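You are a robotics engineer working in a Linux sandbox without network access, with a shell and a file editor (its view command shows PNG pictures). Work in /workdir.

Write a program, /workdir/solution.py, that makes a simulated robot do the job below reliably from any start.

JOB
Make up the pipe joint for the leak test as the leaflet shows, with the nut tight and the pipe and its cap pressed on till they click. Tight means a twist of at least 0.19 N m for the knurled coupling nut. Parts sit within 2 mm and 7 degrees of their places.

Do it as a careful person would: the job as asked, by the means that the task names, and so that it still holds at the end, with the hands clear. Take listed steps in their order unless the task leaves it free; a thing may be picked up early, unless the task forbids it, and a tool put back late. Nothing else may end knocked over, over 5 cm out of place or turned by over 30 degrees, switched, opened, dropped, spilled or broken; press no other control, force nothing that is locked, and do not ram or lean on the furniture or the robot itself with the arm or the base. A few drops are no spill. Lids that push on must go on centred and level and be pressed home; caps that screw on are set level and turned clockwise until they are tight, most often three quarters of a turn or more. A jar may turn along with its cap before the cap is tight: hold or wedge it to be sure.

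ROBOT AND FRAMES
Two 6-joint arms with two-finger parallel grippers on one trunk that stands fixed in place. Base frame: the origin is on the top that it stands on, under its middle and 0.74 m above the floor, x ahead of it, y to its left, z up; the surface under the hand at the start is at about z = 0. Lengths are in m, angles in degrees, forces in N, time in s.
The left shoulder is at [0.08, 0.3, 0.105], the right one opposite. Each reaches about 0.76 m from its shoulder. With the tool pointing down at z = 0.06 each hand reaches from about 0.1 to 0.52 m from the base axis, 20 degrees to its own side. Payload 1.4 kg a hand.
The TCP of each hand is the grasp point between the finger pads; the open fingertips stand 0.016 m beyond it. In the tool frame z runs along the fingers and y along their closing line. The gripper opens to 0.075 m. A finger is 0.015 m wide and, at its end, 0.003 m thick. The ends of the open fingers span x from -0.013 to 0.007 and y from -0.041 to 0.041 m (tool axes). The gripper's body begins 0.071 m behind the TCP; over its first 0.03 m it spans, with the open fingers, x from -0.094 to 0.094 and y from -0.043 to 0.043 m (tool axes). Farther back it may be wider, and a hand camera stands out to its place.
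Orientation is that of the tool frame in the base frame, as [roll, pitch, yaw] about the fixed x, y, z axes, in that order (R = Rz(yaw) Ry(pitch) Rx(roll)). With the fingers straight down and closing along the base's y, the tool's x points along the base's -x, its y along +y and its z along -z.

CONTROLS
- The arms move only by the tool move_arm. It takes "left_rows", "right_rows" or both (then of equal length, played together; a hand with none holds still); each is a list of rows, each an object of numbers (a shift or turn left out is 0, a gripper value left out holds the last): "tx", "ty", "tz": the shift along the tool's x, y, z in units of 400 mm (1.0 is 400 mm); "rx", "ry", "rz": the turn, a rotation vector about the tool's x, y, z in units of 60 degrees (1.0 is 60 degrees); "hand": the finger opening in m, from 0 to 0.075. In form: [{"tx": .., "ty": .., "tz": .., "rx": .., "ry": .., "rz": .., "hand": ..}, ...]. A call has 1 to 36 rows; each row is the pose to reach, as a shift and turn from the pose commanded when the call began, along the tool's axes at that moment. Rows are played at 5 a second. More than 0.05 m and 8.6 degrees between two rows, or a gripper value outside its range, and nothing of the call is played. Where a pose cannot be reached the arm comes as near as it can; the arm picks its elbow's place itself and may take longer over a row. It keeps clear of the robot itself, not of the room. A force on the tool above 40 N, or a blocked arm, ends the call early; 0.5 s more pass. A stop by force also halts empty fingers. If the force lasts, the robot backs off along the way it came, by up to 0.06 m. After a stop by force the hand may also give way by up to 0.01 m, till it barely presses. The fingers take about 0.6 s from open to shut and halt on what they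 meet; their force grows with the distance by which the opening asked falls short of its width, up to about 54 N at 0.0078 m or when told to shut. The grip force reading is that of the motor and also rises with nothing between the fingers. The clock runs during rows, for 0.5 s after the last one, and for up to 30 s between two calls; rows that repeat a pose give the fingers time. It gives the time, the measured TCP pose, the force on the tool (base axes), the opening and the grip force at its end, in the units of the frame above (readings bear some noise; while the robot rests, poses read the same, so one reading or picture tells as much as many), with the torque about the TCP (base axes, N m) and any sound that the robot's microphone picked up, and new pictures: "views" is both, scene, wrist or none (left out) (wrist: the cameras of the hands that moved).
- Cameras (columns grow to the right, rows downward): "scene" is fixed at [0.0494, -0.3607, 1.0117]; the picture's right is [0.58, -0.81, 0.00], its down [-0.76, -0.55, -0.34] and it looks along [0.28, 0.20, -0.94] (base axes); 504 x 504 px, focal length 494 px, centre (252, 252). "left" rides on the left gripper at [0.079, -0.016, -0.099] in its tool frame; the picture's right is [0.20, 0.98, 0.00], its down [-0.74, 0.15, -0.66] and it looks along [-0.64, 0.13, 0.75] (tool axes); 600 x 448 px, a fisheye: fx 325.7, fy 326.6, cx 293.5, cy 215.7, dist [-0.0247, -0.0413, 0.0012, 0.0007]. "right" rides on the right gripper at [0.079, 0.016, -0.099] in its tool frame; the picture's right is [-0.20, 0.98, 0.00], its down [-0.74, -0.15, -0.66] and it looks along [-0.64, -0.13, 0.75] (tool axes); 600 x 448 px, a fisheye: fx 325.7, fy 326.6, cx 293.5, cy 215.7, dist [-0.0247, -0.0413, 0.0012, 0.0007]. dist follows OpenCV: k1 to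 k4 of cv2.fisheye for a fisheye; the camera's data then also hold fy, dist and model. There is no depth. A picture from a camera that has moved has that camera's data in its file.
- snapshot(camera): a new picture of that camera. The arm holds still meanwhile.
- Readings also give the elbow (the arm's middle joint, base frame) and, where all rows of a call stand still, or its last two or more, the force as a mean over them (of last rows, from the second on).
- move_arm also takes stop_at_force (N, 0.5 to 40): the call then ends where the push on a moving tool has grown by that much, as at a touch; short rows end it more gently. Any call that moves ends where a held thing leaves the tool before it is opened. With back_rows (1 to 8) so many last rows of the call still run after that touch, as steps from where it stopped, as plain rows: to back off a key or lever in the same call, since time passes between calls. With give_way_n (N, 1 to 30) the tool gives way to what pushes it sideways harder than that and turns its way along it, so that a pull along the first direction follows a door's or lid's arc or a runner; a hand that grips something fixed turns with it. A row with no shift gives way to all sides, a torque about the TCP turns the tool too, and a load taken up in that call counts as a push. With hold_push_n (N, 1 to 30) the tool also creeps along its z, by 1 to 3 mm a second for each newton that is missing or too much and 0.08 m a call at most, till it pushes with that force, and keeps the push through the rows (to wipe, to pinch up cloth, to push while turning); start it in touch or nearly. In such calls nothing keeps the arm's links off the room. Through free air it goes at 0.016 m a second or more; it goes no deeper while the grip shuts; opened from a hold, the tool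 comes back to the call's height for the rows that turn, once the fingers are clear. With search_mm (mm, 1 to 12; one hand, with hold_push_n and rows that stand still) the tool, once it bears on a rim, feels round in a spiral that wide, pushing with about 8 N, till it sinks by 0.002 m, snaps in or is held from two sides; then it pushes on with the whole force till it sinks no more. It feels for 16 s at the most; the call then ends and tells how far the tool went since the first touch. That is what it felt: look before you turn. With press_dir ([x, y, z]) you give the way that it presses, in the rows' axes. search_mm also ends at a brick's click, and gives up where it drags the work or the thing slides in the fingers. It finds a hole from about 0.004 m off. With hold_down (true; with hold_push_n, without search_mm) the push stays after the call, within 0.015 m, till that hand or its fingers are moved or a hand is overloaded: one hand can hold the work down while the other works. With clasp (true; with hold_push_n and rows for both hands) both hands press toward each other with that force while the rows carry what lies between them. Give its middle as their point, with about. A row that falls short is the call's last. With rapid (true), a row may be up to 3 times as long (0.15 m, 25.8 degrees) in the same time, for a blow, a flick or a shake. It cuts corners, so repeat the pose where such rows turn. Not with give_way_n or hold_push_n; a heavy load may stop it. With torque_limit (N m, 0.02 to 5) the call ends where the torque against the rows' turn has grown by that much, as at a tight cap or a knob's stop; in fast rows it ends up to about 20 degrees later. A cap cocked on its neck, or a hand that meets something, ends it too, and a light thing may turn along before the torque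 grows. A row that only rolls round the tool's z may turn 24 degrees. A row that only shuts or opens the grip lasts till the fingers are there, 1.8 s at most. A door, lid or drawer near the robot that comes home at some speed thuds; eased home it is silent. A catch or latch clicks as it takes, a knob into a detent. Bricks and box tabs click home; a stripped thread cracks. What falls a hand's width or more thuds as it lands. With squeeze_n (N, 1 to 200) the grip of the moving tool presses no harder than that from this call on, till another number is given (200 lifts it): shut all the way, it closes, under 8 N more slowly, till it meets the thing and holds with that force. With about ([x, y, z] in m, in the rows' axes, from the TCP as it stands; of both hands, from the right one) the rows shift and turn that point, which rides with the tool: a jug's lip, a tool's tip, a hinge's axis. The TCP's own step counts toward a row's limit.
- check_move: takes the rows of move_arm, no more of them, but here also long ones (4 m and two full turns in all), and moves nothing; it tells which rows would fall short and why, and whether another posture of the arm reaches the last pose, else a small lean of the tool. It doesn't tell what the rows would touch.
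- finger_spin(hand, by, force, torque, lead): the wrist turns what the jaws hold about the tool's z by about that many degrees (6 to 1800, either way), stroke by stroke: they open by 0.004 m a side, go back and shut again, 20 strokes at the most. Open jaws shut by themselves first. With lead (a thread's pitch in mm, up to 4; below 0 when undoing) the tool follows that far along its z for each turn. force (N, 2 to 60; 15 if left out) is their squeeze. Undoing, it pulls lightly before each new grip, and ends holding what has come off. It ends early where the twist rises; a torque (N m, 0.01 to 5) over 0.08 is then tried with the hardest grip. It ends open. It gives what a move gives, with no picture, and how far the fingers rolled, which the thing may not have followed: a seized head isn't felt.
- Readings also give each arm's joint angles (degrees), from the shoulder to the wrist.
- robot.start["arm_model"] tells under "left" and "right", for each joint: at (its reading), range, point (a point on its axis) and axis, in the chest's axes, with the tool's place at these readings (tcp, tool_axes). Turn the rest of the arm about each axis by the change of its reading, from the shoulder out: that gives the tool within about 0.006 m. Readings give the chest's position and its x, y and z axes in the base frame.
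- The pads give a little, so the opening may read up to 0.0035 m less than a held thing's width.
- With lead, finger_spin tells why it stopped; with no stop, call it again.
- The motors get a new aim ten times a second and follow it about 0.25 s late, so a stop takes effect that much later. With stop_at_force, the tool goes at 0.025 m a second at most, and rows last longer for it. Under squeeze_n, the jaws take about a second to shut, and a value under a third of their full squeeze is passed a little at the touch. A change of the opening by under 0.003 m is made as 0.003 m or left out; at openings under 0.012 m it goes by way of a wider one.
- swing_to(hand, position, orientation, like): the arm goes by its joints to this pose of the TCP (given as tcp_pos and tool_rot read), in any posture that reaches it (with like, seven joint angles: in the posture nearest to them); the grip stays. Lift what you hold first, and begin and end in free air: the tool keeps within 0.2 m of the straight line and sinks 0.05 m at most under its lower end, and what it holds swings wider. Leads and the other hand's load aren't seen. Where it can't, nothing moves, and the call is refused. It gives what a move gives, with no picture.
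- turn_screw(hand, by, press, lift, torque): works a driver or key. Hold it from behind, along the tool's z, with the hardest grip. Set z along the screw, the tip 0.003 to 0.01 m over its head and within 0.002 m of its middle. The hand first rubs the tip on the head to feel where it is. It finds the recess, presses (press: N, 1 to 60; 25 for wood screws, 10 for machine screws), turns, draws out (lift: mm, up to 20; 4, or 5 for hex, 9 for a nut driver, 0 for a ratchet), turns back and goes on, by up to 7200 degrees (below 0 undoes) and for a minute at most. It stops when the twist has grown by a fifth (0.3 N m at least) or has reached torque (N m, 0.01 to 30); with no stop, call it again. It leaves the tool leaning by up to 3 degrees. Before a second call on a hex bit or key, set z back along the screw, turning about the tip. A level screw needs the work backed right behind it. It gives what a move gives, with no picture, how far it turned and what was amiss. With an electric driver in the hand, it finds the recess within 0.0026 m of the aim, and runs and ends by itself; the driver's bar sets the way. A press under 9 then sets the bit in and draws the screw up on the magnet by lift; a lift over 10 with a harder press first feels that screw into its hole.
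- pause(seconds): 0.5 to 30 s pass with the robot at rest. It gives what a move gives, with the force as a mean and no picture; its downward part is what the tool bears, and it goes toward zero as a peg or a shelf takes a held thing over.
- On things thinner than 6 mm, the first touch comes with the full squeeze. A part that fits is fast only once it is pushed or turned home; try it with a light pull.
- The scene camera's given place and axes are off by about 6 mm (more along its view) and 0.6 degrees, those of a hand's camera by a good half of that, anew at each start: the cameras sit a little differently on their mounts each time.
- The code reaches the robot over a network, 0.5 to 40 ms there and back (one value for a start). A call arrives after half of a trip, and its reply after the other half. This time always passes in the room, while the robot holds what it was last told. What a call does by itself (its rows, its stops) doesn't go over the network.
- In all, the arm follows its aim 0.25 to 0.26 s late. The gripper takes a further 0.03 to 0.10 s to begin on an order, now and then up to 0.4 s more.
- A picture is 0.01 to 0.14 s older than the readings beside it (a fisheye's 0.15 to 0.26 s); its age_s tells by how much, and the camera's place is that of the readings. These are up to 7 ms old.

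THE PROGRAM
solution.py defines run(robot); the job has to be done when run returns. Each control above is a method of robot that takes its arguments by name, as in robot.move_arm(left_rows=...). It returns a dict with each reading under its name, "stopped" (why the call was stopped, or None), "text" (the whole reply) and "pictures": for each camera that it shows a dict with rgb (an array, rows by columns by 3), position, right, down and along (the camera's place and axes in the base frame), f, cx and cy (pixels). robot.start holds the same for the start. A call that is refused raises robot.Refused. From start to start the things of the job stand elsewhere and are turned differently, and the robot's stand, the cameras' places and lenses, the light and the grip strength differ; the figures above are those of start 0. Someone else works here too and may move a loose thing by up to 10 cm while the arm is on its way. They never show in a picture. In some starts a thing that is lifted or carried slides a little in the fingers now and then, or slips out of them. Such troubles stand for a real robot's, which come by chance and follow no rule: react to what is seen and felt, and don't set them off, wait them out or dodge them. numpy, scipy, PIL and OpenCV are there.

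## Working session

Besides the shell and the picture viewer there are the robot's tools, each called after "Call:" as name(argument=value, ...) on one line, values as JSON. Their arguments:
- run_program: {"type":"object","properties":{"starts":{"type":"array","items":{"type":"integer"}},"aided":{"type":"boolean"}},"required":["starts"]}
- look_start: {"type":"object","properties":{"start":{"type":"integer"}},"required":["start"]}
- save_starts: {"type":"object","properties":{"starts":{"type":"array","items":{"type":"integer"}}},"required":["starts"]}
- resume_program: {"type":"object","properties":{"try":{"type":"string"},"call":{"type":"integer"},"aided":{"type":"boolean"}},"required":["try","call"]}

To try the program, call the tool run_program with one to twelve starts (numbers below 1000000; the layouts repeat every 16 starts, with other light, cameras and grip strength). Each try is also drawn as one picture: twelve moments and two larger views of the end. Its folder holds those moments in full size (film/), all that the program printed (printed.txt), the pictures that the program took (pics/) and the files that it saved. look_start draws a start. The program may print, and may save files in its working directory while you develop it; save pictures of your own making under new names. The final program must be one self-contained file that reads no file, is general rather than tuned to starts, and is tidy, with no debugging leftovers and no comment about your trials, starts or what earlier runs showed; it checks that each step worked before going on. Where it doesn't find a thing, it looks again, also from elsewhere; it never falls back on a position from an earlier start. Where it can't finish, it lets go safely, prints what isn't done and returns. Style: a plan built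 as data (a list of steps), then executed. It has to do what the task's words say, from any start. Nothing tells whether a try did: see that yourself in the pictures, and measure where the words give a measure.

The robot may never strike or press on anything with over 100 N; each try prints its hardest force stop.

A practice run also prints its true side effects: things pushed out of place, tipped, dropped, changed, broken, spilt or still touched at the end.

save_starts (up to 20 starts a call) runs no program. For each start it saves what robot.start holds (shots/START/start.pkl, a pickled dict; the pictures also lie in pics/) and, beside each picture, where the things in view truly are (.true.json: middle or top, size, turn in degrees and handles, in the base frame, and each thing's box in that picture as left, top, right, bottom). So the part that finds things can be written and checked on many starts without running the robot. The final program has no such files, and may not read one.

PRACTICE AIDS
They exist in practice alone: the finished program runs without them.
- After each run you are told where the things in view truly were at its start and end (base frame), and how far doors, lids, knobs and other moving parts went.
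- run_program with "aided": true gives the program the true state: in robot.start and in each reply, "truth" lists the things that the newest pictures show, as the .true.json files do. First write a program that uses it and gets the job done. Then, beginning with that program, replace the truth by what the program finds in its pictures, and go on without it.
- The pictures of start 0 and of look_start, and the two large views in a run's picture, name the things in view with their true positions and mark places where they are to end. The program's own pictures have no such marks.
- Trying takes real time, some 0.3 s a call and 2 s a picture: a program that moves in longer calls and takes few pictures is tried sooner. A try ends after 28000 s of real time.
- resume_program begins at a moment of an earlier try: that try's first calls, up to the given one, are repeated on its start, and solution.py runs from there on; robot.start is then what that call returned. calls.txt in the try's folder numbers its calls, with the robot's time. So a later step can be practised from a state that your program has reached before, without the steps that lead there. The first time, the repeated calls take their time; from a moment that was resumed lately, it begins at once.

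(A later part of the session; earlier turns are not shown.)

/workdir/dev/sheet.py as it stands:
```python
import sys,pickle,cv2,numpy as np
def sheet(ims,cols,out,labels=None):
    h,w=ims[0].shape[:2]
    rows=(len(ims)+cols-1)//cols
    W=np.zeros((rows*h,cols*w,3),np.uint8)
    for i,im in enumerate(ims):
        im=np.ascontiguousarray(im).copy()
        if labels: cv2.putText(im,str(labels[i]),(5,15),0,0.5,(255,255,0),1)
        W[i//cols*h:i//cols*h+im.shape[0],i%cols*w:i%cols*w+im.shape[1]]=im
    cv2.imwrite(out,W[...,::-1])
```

```bash
cd /workdir; cat dev/pw.py; for s in 080_start110 081_start114 081_start115; do ls runs/$s; ls runs/$s/pics | wc -l; done; awk '{print $4}' runs/081_start114/calls.txt | sort | uniq -c; cat src/e_hand.py
```

```text
import sys,glob,cv2,os
from sheet import sheet
d=glob.glob('/workdir/runs/%03d_start%s'%(int(sys.argv[1].split('_')[0]),sys.argv[1].split('_')[1]))[0];a,b=map(int,sys.argv[2:4]);st=int(sys.argv[4]) if len(sys.argv)>4 else 1
fs=[f for f in sorted(glob.glob(d+'/pics/*_right.png')) if a<=int(os.path.basename(f).split('_')[0])<=b][::st]
ims=[cv2.resize((255*(cv2.imread(f)[70:270,180:380,::-1]/255.)**.7).astype('uint8'),None,fx=1.3,fy=1.3,interpolation=cv2.INTER_CUBIC) for f in fs]
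sheet(ims[:30],6,'/workdir/pics/o.png',[os.path.basename(f)[:3] for f in fs[:30]])
calls.txt
film
film.png
pics
printed.txt
solution.py
308
calls.txt
film
film.png
pics
printed.txt
solution.py
376
calls.txt
film
film.png
pics
printed.txt
solution.py
280
    306 move_arm
    187 pause
    185 snapshot


# ---------------------------------------------------------------- moving the hand

WIDE = 0.075
ROW_SHIFT, ROW_TURN = 0.4, 60 * DEG
# How far each joint trails its command against friction.
FRICTION = np.array([0.25, 0.3, 0.4, 0.4, 0.35, 0.3]) * DEG
# The most that one move adds to the reckoned lag of the tool behind its command.
LAG_STEP = spread(1, 1, 0.4, 0.4)
STIFFNESS = np.array([80.0, 80, 80, 10, 10, 10])


class Trouble(Exception):
    """A step that did not work."""


def facing(heading, tilt):
    """The tool's turn with the fingers down, leaning outward by tilt along a heading (degrees)."""
    return turn(heading * DEG * UP) @ turn([0, -tilt * DEG, 0]) @ np.diag([-1.0, 1, -1])


def bend(force):
    """How far the tool is bent up beyond what the readings tell, when it bears down with that force."""
    return 0.8 * MM * np.clip(force / 8, 0, 3) ** 2


def between(a, b, step, turn_step=6 * DEG):
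    """Poses in even steps from a (left out) to b."""
    change = b.minus(a)
    count = int(max(1, np.ceil(np.linalg.norm(change[:3]) / step), np.ceil(np.linalg.norm(change[3:]) / turn_step)))
    return [a.moved(change * k / count) for k in range(1, count + 1)]


class Hand:
    """The right hand, moved in true base coordinates."""

    def __init__(self, robot):
        self.robot = robot
        self.chain = Chain(robot.start["arm_model"]["right"], np.array(robot.start["chest position"]))
        self.q, self.lean, self.lag, self.sounds = None, np.zeros(6), np.zeros(6), ""
        self.note(robot.start)
        self.command = self.read
        self.belief = Belief(self.read.inv() @ View(robot.start["pictures"]["right"]).pose)

    def note(self, reply):
        q = np.radians(reply["right_joint angles"])[JOINTS]
        if self.q is not None:
            self.lean = np.clip(self.lean + (q - self.q) / (0.25 * DEG), -1, 1)
        self.q = q
        rotation = Rotation.from_euler("xyz", reply["right_tool_rot"], degrees=True)
        self.read = Pose(reply["right_tcp_pos"], rotation.as_matrix())
        self.force, self.torque = np.array(reply["right_ft_force"]), np.array(reply["right_ft_torque"])
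        self.opening, self.squeeze = reply["right_opening"], reply["right_gripper_force"]
        text = reply.get("text", "")
        self.fell_short = re.search(r"out of reach.*?row (\d+)", text)
        self.stopped = bool(reply.get("stopped") or self.fell_short)
        self.sounds += " ".join(line for line in text.splitlines() if line.startswith("heard"))

    def call(self, control, **arguments):
        self.note(getattr(self.robot, control)(**arguments))

    def error(self, posture):
        """Takes a read pose to the true one; near the last picture, also by what only that picture showed."""
        error = posture.error(self.belief.errors)
        if not self.belief.shots:
            return error
        last = self.belief.shots[-1]
        nearness = np.exp(-np.sum((posture.tool.minus(last.posture.tool) / np.repeat([0.08, 0.35], 3)) ** 2))
        return (error @ posture.tool).moved(nearness * last.slack) @ posture.tool.inv()

    @property
    def tool(self):
        return self.error(Posture(self.chain, self.q, self.lean, self.read)) @ self.read

    def reading_at(self, goal, q=None, margin=2 * DEG):
        """What the pose will read with the tool truly at goal, the joint angles there, and how far they miss."""
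        q = self.q if q is None else q
        read, miss = goal, 0.0
        for _ in range(3):
            read = self.error(Posture(self.chain, q, self.lean, read)).inv() @ goal
            q, miss = self.chain.solve(read, q, margin)
        return read, q, miss

    def heading_of(self, place):
        return float(np.degrees(np.arctan2(*(place - self.chain.points[0])[1::-1])))

    def play(self, poses, opening=None, **options):
        """Commands a run of read poses, one to a row."""
        poses = [pose for a, b in zip([self.command] + poses, poses) for pose in between(a, b, 0.045, 8.2 * DEG)]
        for first in range(0, len(poses), 36):
            rows, batch = [], poses[first:first + 36]
            for pose in batch:
                local = self.command.inv() @ pose
                values = np.r_[local.p / ROW_SHIFT, rotvec(local.R) / ROW_TURN]
                rows.append(dict(zip(("tx", "ty", "tz", "rx", "ry", "rz"), values.tolist())))
                if opening is not None:
                    rows[-1]["hand"] = float(np.clip(opening, 0, WIDE))
            self.call("move_arm", right_rows=rows, **options)
            if self.stopped:
                pressing = self.fell_short and self.force[2] > 5
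                self.command = batch[int(self.fell_short[1]) - 1] if pressing else self.read
                break
            self.command = batch[-1]

    def path(self, goals, step, force=0.0):
        """Read poses along straight lines through true poses, each as near as the joints allow."""
        poses, q, corner = [], self.q, self.command
        for goal in goals:
            rest = self.reading_at(goal, q)[0].shifted((bend(self.force[2]) - bend(force)) * UP)
            line = between(corner, self.loaded(rest, force), step)
            corner = line[-1]
            for pose in line:
                q, miss = self.chain.solve(pose, q)
                poses.append(pose if miss < 0.1 * MM else self.chain.frames(q)[2])
        return poses, q

    def move(self, *goals, step=0.035, rest=1, **options):
        """Goes in straight lines through true poses, and rests for so many rows at the last."""
        poses, _ = self.path(goals, step)
        self.play(poses + poses[-1:] * rest, **options)

    def ease(self, *goals, step=0.003, shake=3.0, steady=(0, 0, 0.01), free=True, force=0.0, **options):
        """Like move, but shakes the joints out of their friction on the way, about a steady point of the tool."""
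        poses, q = self.path(goals, step, force)
        points, axes, tool = self.chain.frames(q)
        patterns = FRICTION * (1 - 2 * np.indices([2] * 6).reshape(6, -1).T)[:32]
        quietest = patterns[np.linalg.norm(patterns @ joint_rates(points, axes, tool(steady))[:3].T, axis=1).argmin()]
        twitch = shake * joint_rates(points, axes, tool.p) @ quietest
        sizes = np.r_[np.ones(len(poses)), 1, 0.8, 0.65, 0.5, 0.35, 0.2, 0, 0]
        sizes[-2::-2] *= -1
        poses += poses[-1:] * 8
        self.play([pose.moved(twitch * size - self.lag * (force == 0)) for pose, size in zip(poses, sizes)], **options)
        if free and not self.stopped and self.force[2] < 2.5:
            change = np.clip(0.4 * (self.read.minus(self.command) - self.lag), -LAG_STEP, LAG_STEP)
            self.lag = np.clip(self.lag + change, -6 * LAG_STEP, 6 * LAG_STEP)

    def loaded(self, rest, force):
        """The command under which the tool stays at the read pose rest and bears down with that force."""
        q, _ = self.chain.solve(rest, self.q, 0)
        points, axes, tool = self.chain.frames(q)
        return self.chain.frames(q - force * joint_rates(points, axes, tool.p)[2] / STIFFNESS)[2] if force else rest

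    def grip(self, opening, rows=4, **options):
        self.play([self.command] * rows, opening, **options)

    def holds(self, width):
        return self.opening > max(width - 0.007, width / 3)

    @property
    def wide(self):
        return bool(self.opening > WIDE - MM)

    @property
    def clicked(self):
        return "snap" in self.sounds or "click" in self.sounds

    def shot(self):
        """A picture from where the hand comes to rest, and a Shot to hold what it shows."""
        for _ in range(8):
            before = self.read
            self.call("pause", seconds=0.5)
            if np.linalg.norm(self.read.minus(before) * [1, 1, 1, 0.1, 0.1, 0.1]) < 0.5 * MM:
                break
        view = View(self.robot.snapshot(camera="right")["pictures"]["right"])
        posture = Posture(self.chain, self.q, self.lean, view.pose @ self.belief.given_mount.inv())
        shot = Shot(posture, SLACK * (1 + bend(self.force[2]) / MM))
        shot.slack[2] = bend(self.force[2])
        view.blind_to_hand(self.opening, self.belief.mount)
        self.belief.in_view(shot, view, ())
        return shot, view
```

View /workdir/runs/081_start115/film.png

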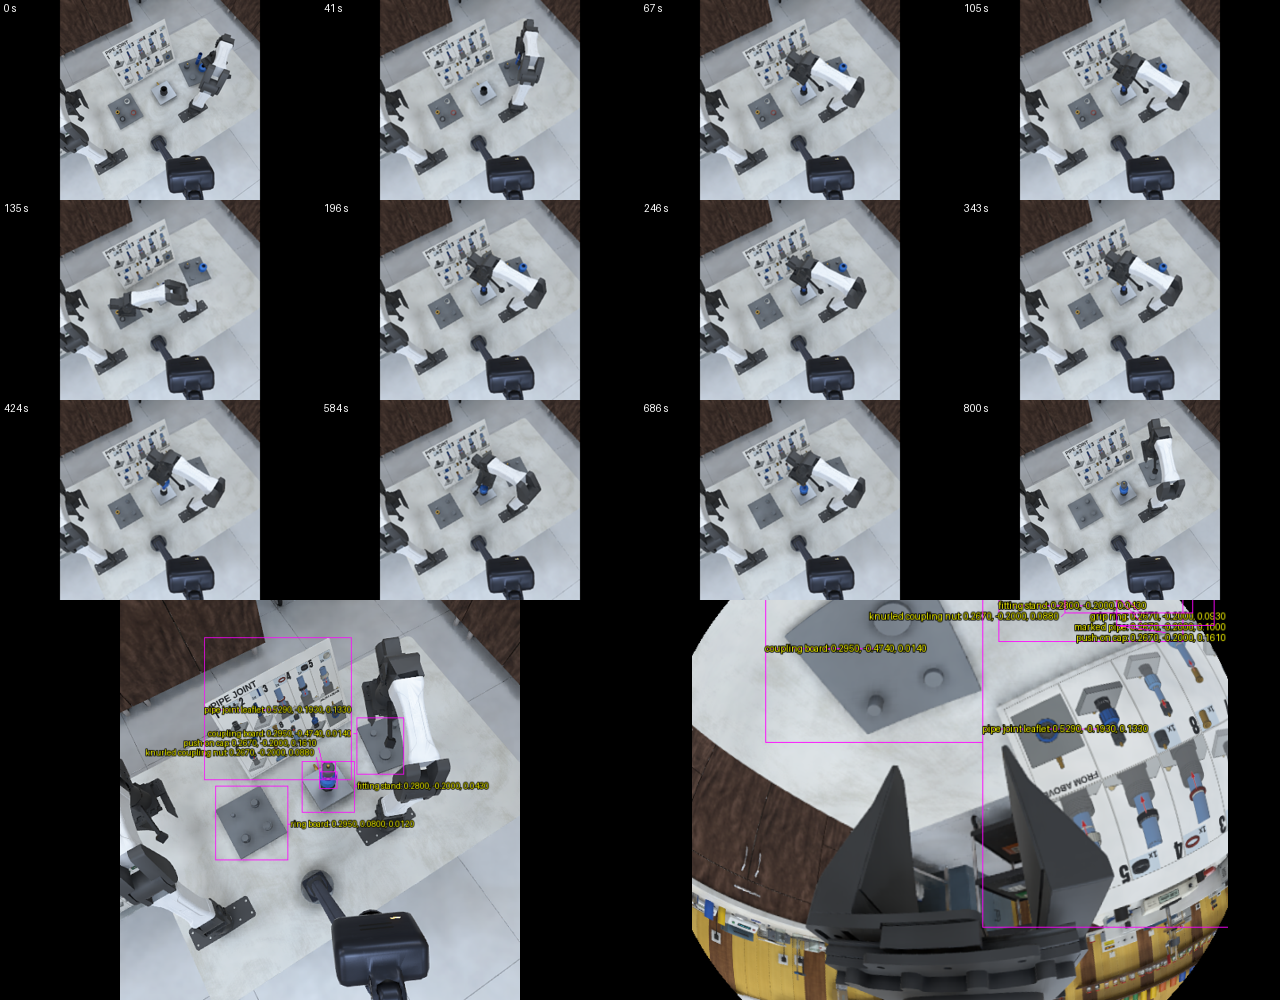

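```bash
cd /workdir/dev; awk '$2>185 && $2<350 && $4=="snapshot"{printf "%s(%s) ", $1,$2}' ../runs/081_start115/calls.txt; echo; ls ../runs/081_start115/pics | grep png | tr '\n' ' ' | cut -c1-900
```

```text
135(185.2) 138(190.9) 141(197.1) 144(201.7) 147(207.5) 150(211.1) 153(214.7) 156(218.2) 159(221.8) 162(226.4) 165(230.2) 168(233.7) 171(237.3) 174(241.9) 177(247.5) 180(252.1) 183(256.7) 186(261.1) 189(265.7) 193(271.6) 196(275.2) 200(280.9) 203(286.3) 206(290.1) 209(294.3) 212(298.3) 215(302.3) 218(306.3) 221(313.6) 226(321.9) 229(325.9) 232(330.9) 236(337.6) 239(343.7) 242(349.4) 
000_left.png 000_right.png 000_scene.png 002_right.png 007_right.png 010_right.png 014_right.png 017_right.png 021_right.png 024_right.png 028_right.png 031_right.png 035_right.png 039_right.png 042_right.png 047_right.png 051_right.png 055_right.png 058_right.png 062_right.png 065_right.png 069_right.png 073_right.png 076_right.png 080_right.png 083_right.png 096_right.png 099_right.png 103_right.png 106_right.png 110_right.png 113_right.png 123_right.png 126_right.png 130_right.png 133_right.png 137_right.png 141_right.png 145_right.png 148_right.png 152_right.png 156_right.png 160_right.png 163_right.png 167_right.png 170_right.png 174_right.png 177_right.png 180_right.png 184_right.png 187_right.png 190_right.png 194_right.png 197_right.png 200_right.png 203_right.png 207_right.png 210_right.png 213_right.png 217_right.png 220_right.png 224_right.png 228_right.png 232_right.png 235_r
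```

```bash
cd /workdir/dev; python pw.py 81_115 160 290 1
```

```text
(no output)
```

View /workdir/pics/o.png

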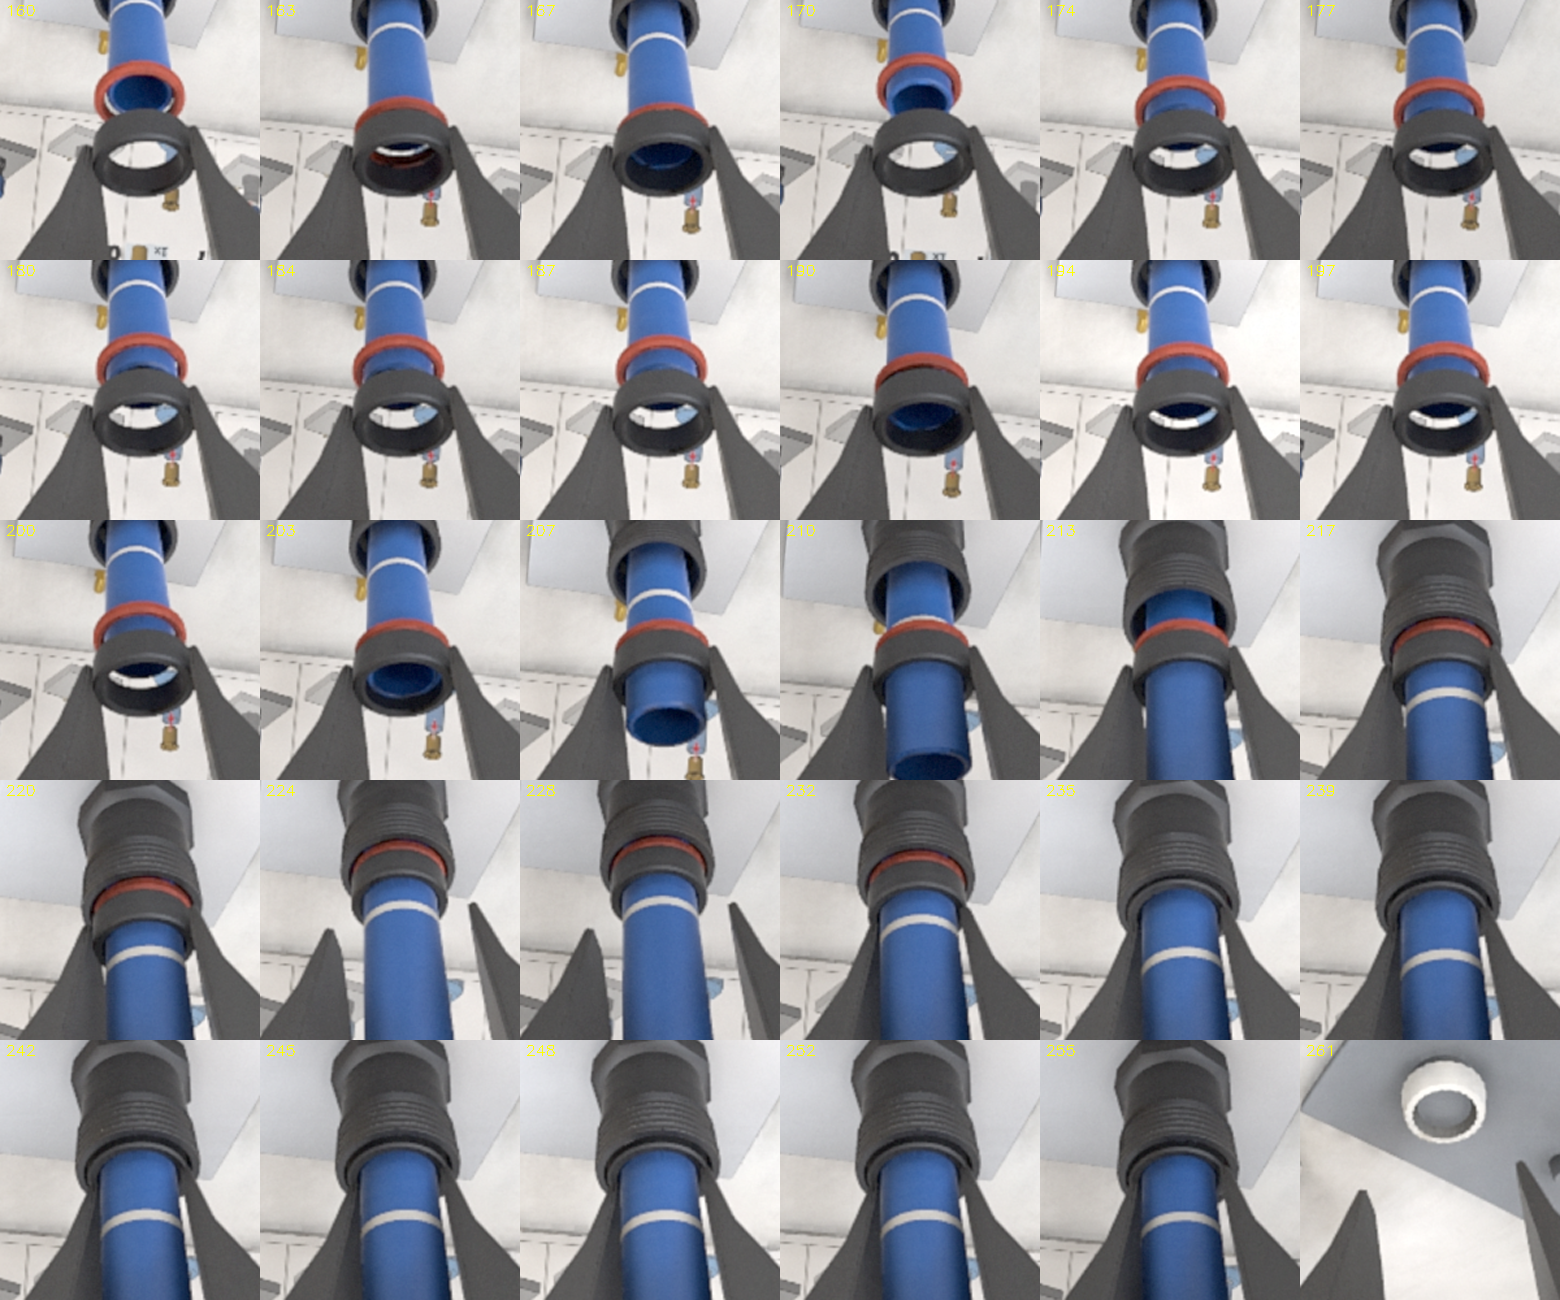

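```bash
cd /workdir/dev; python pw.py 81_114 130 420 2; cp ../pics/o.png ../pics/o114.png; python pw.py 80_110 130 340 2; cp ../pics/o.png ../pics/o110.png
```

```text
(no output)
```

View /workdir/pics/o114.png

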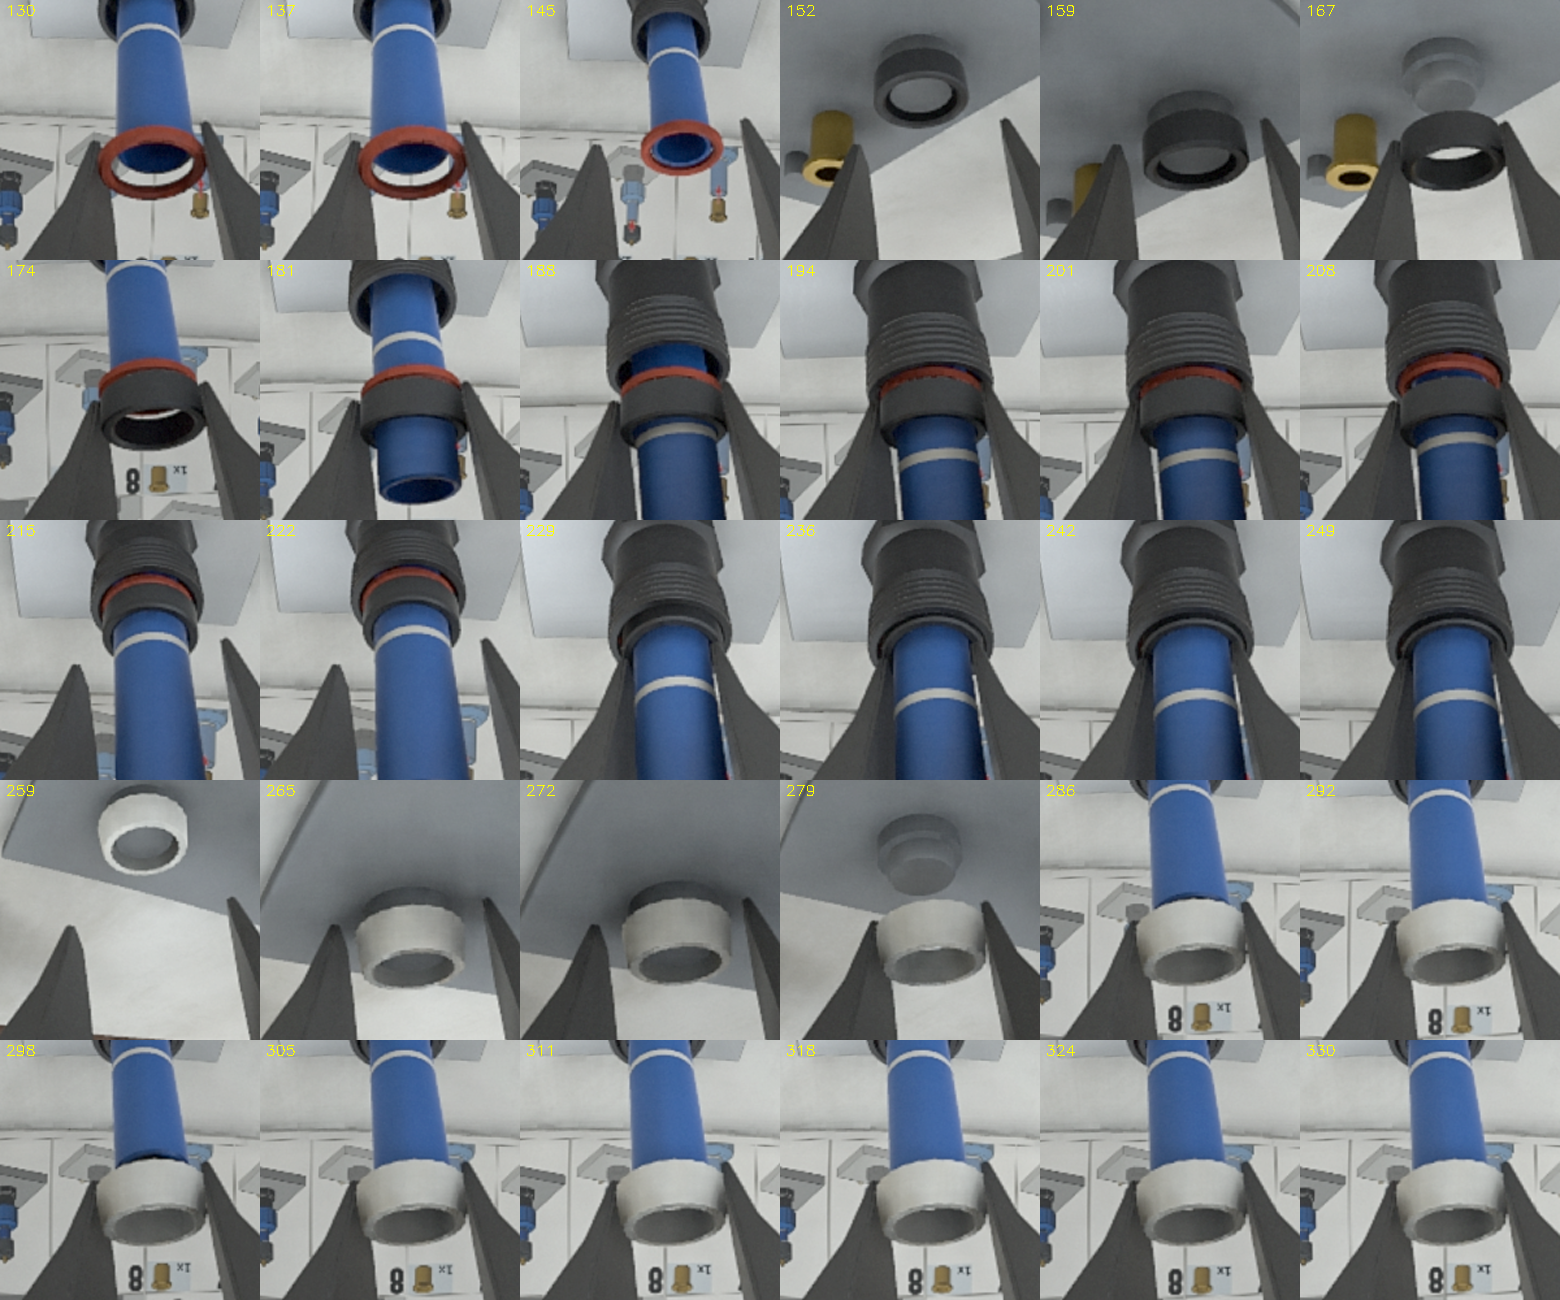

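View /workdir/pics/o110.png

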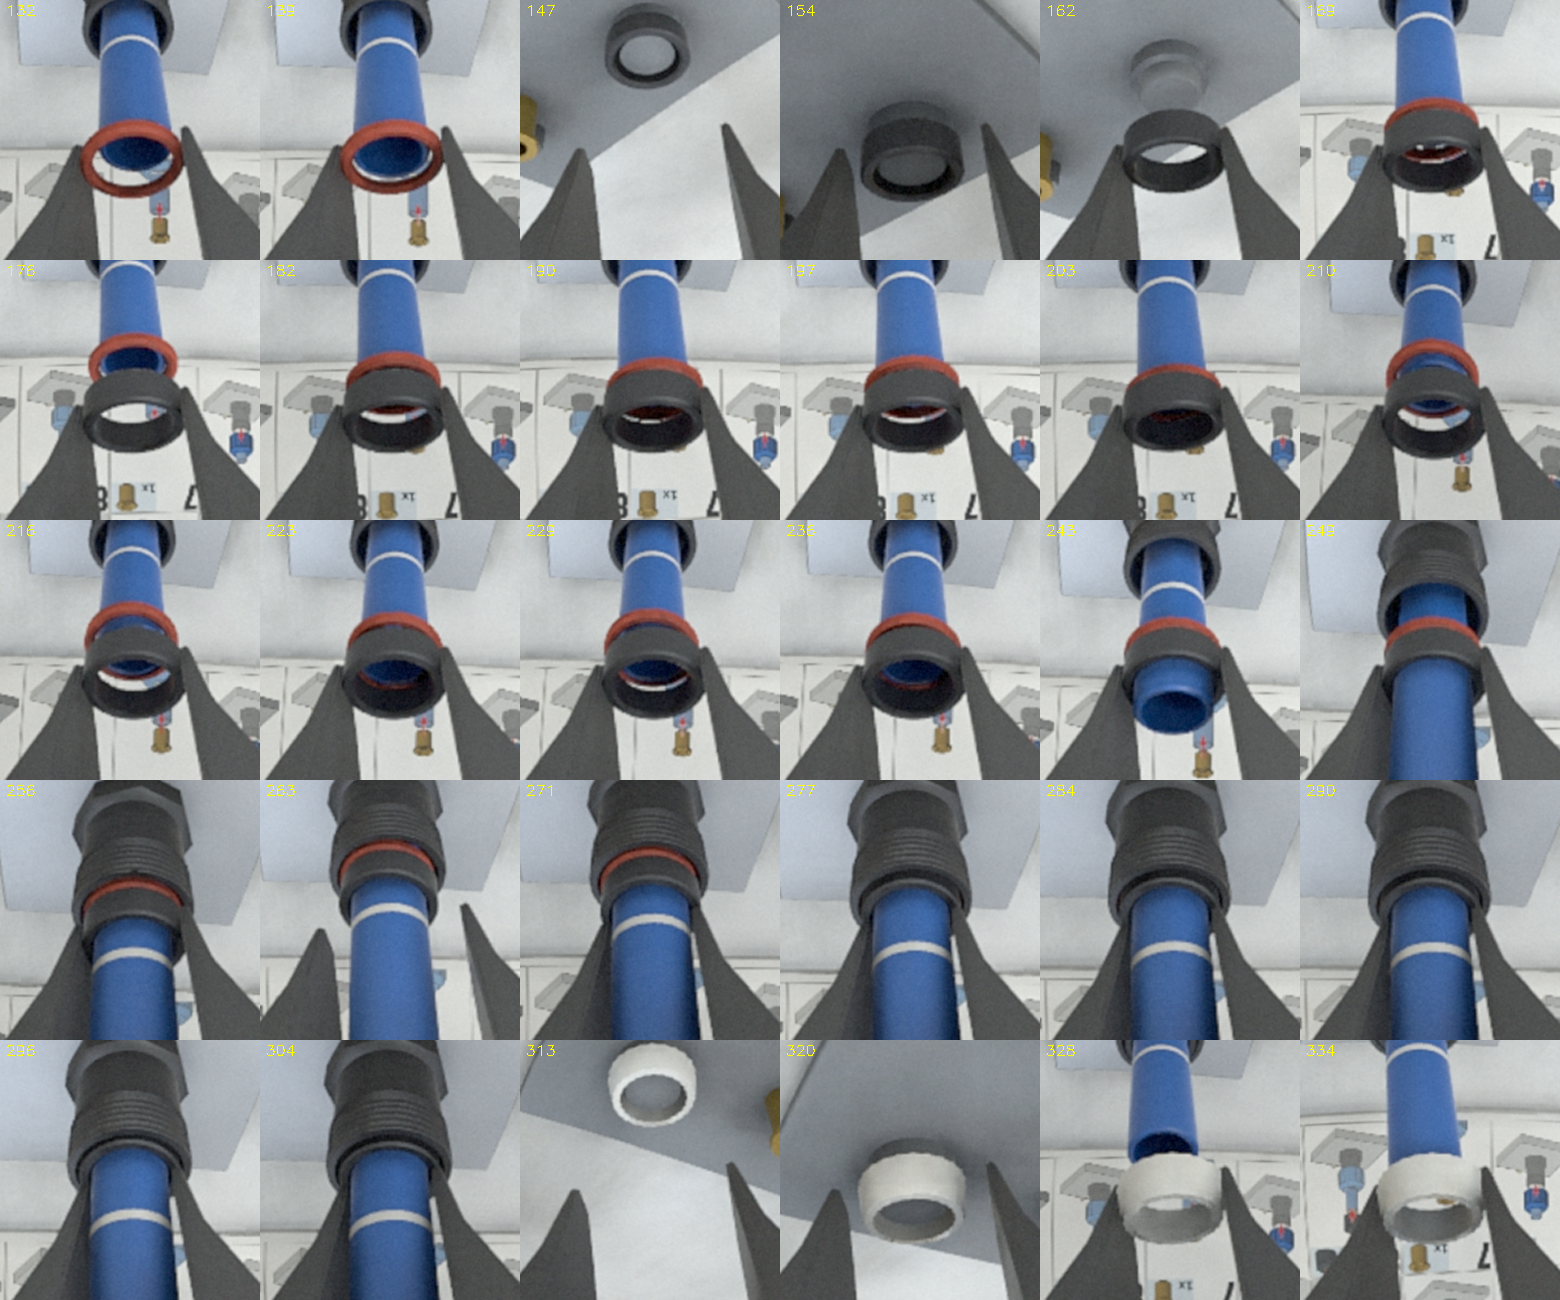

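```bash
cd /workdir; for d in runs/080_* runs/081_*; do cmp solution.py $d/solution.py && echo -n "same "; done; echo; wc -l solution.py; awk 'length>120' solution.py | wc -l; grep -n "open(\|np.load\|pickle\|imread\|imwrite\|truth\|sys.path\|print(" solution.py; grep -n -i "#.*\(start [0-9]\|trial\|run [0-9]\|debug\|todo\)" solution.py; cat runs/08[01]_*/printed.txt | sort | uniq -c
```

```text
same same same same same same same same same same 
2036 solution.py
0
638:# What lies between the readings and the truth: each joint's offset, its sag under gravity (per N m)
2024:            print(f"Trouble with the step '{step.text}': {trouble}.")
2034:        print("Not done: " + "; ".join(step.text for step in left) + ".")
2036:        print("The joint is made up: pipe and cap have clicked, and the nut is tight.")
     10 The joint is made up: pipe and cap have clicked, and the nut is tight.
      1 Trouble with the step 'lay the seal on the pipe': the seal slipped out.
```

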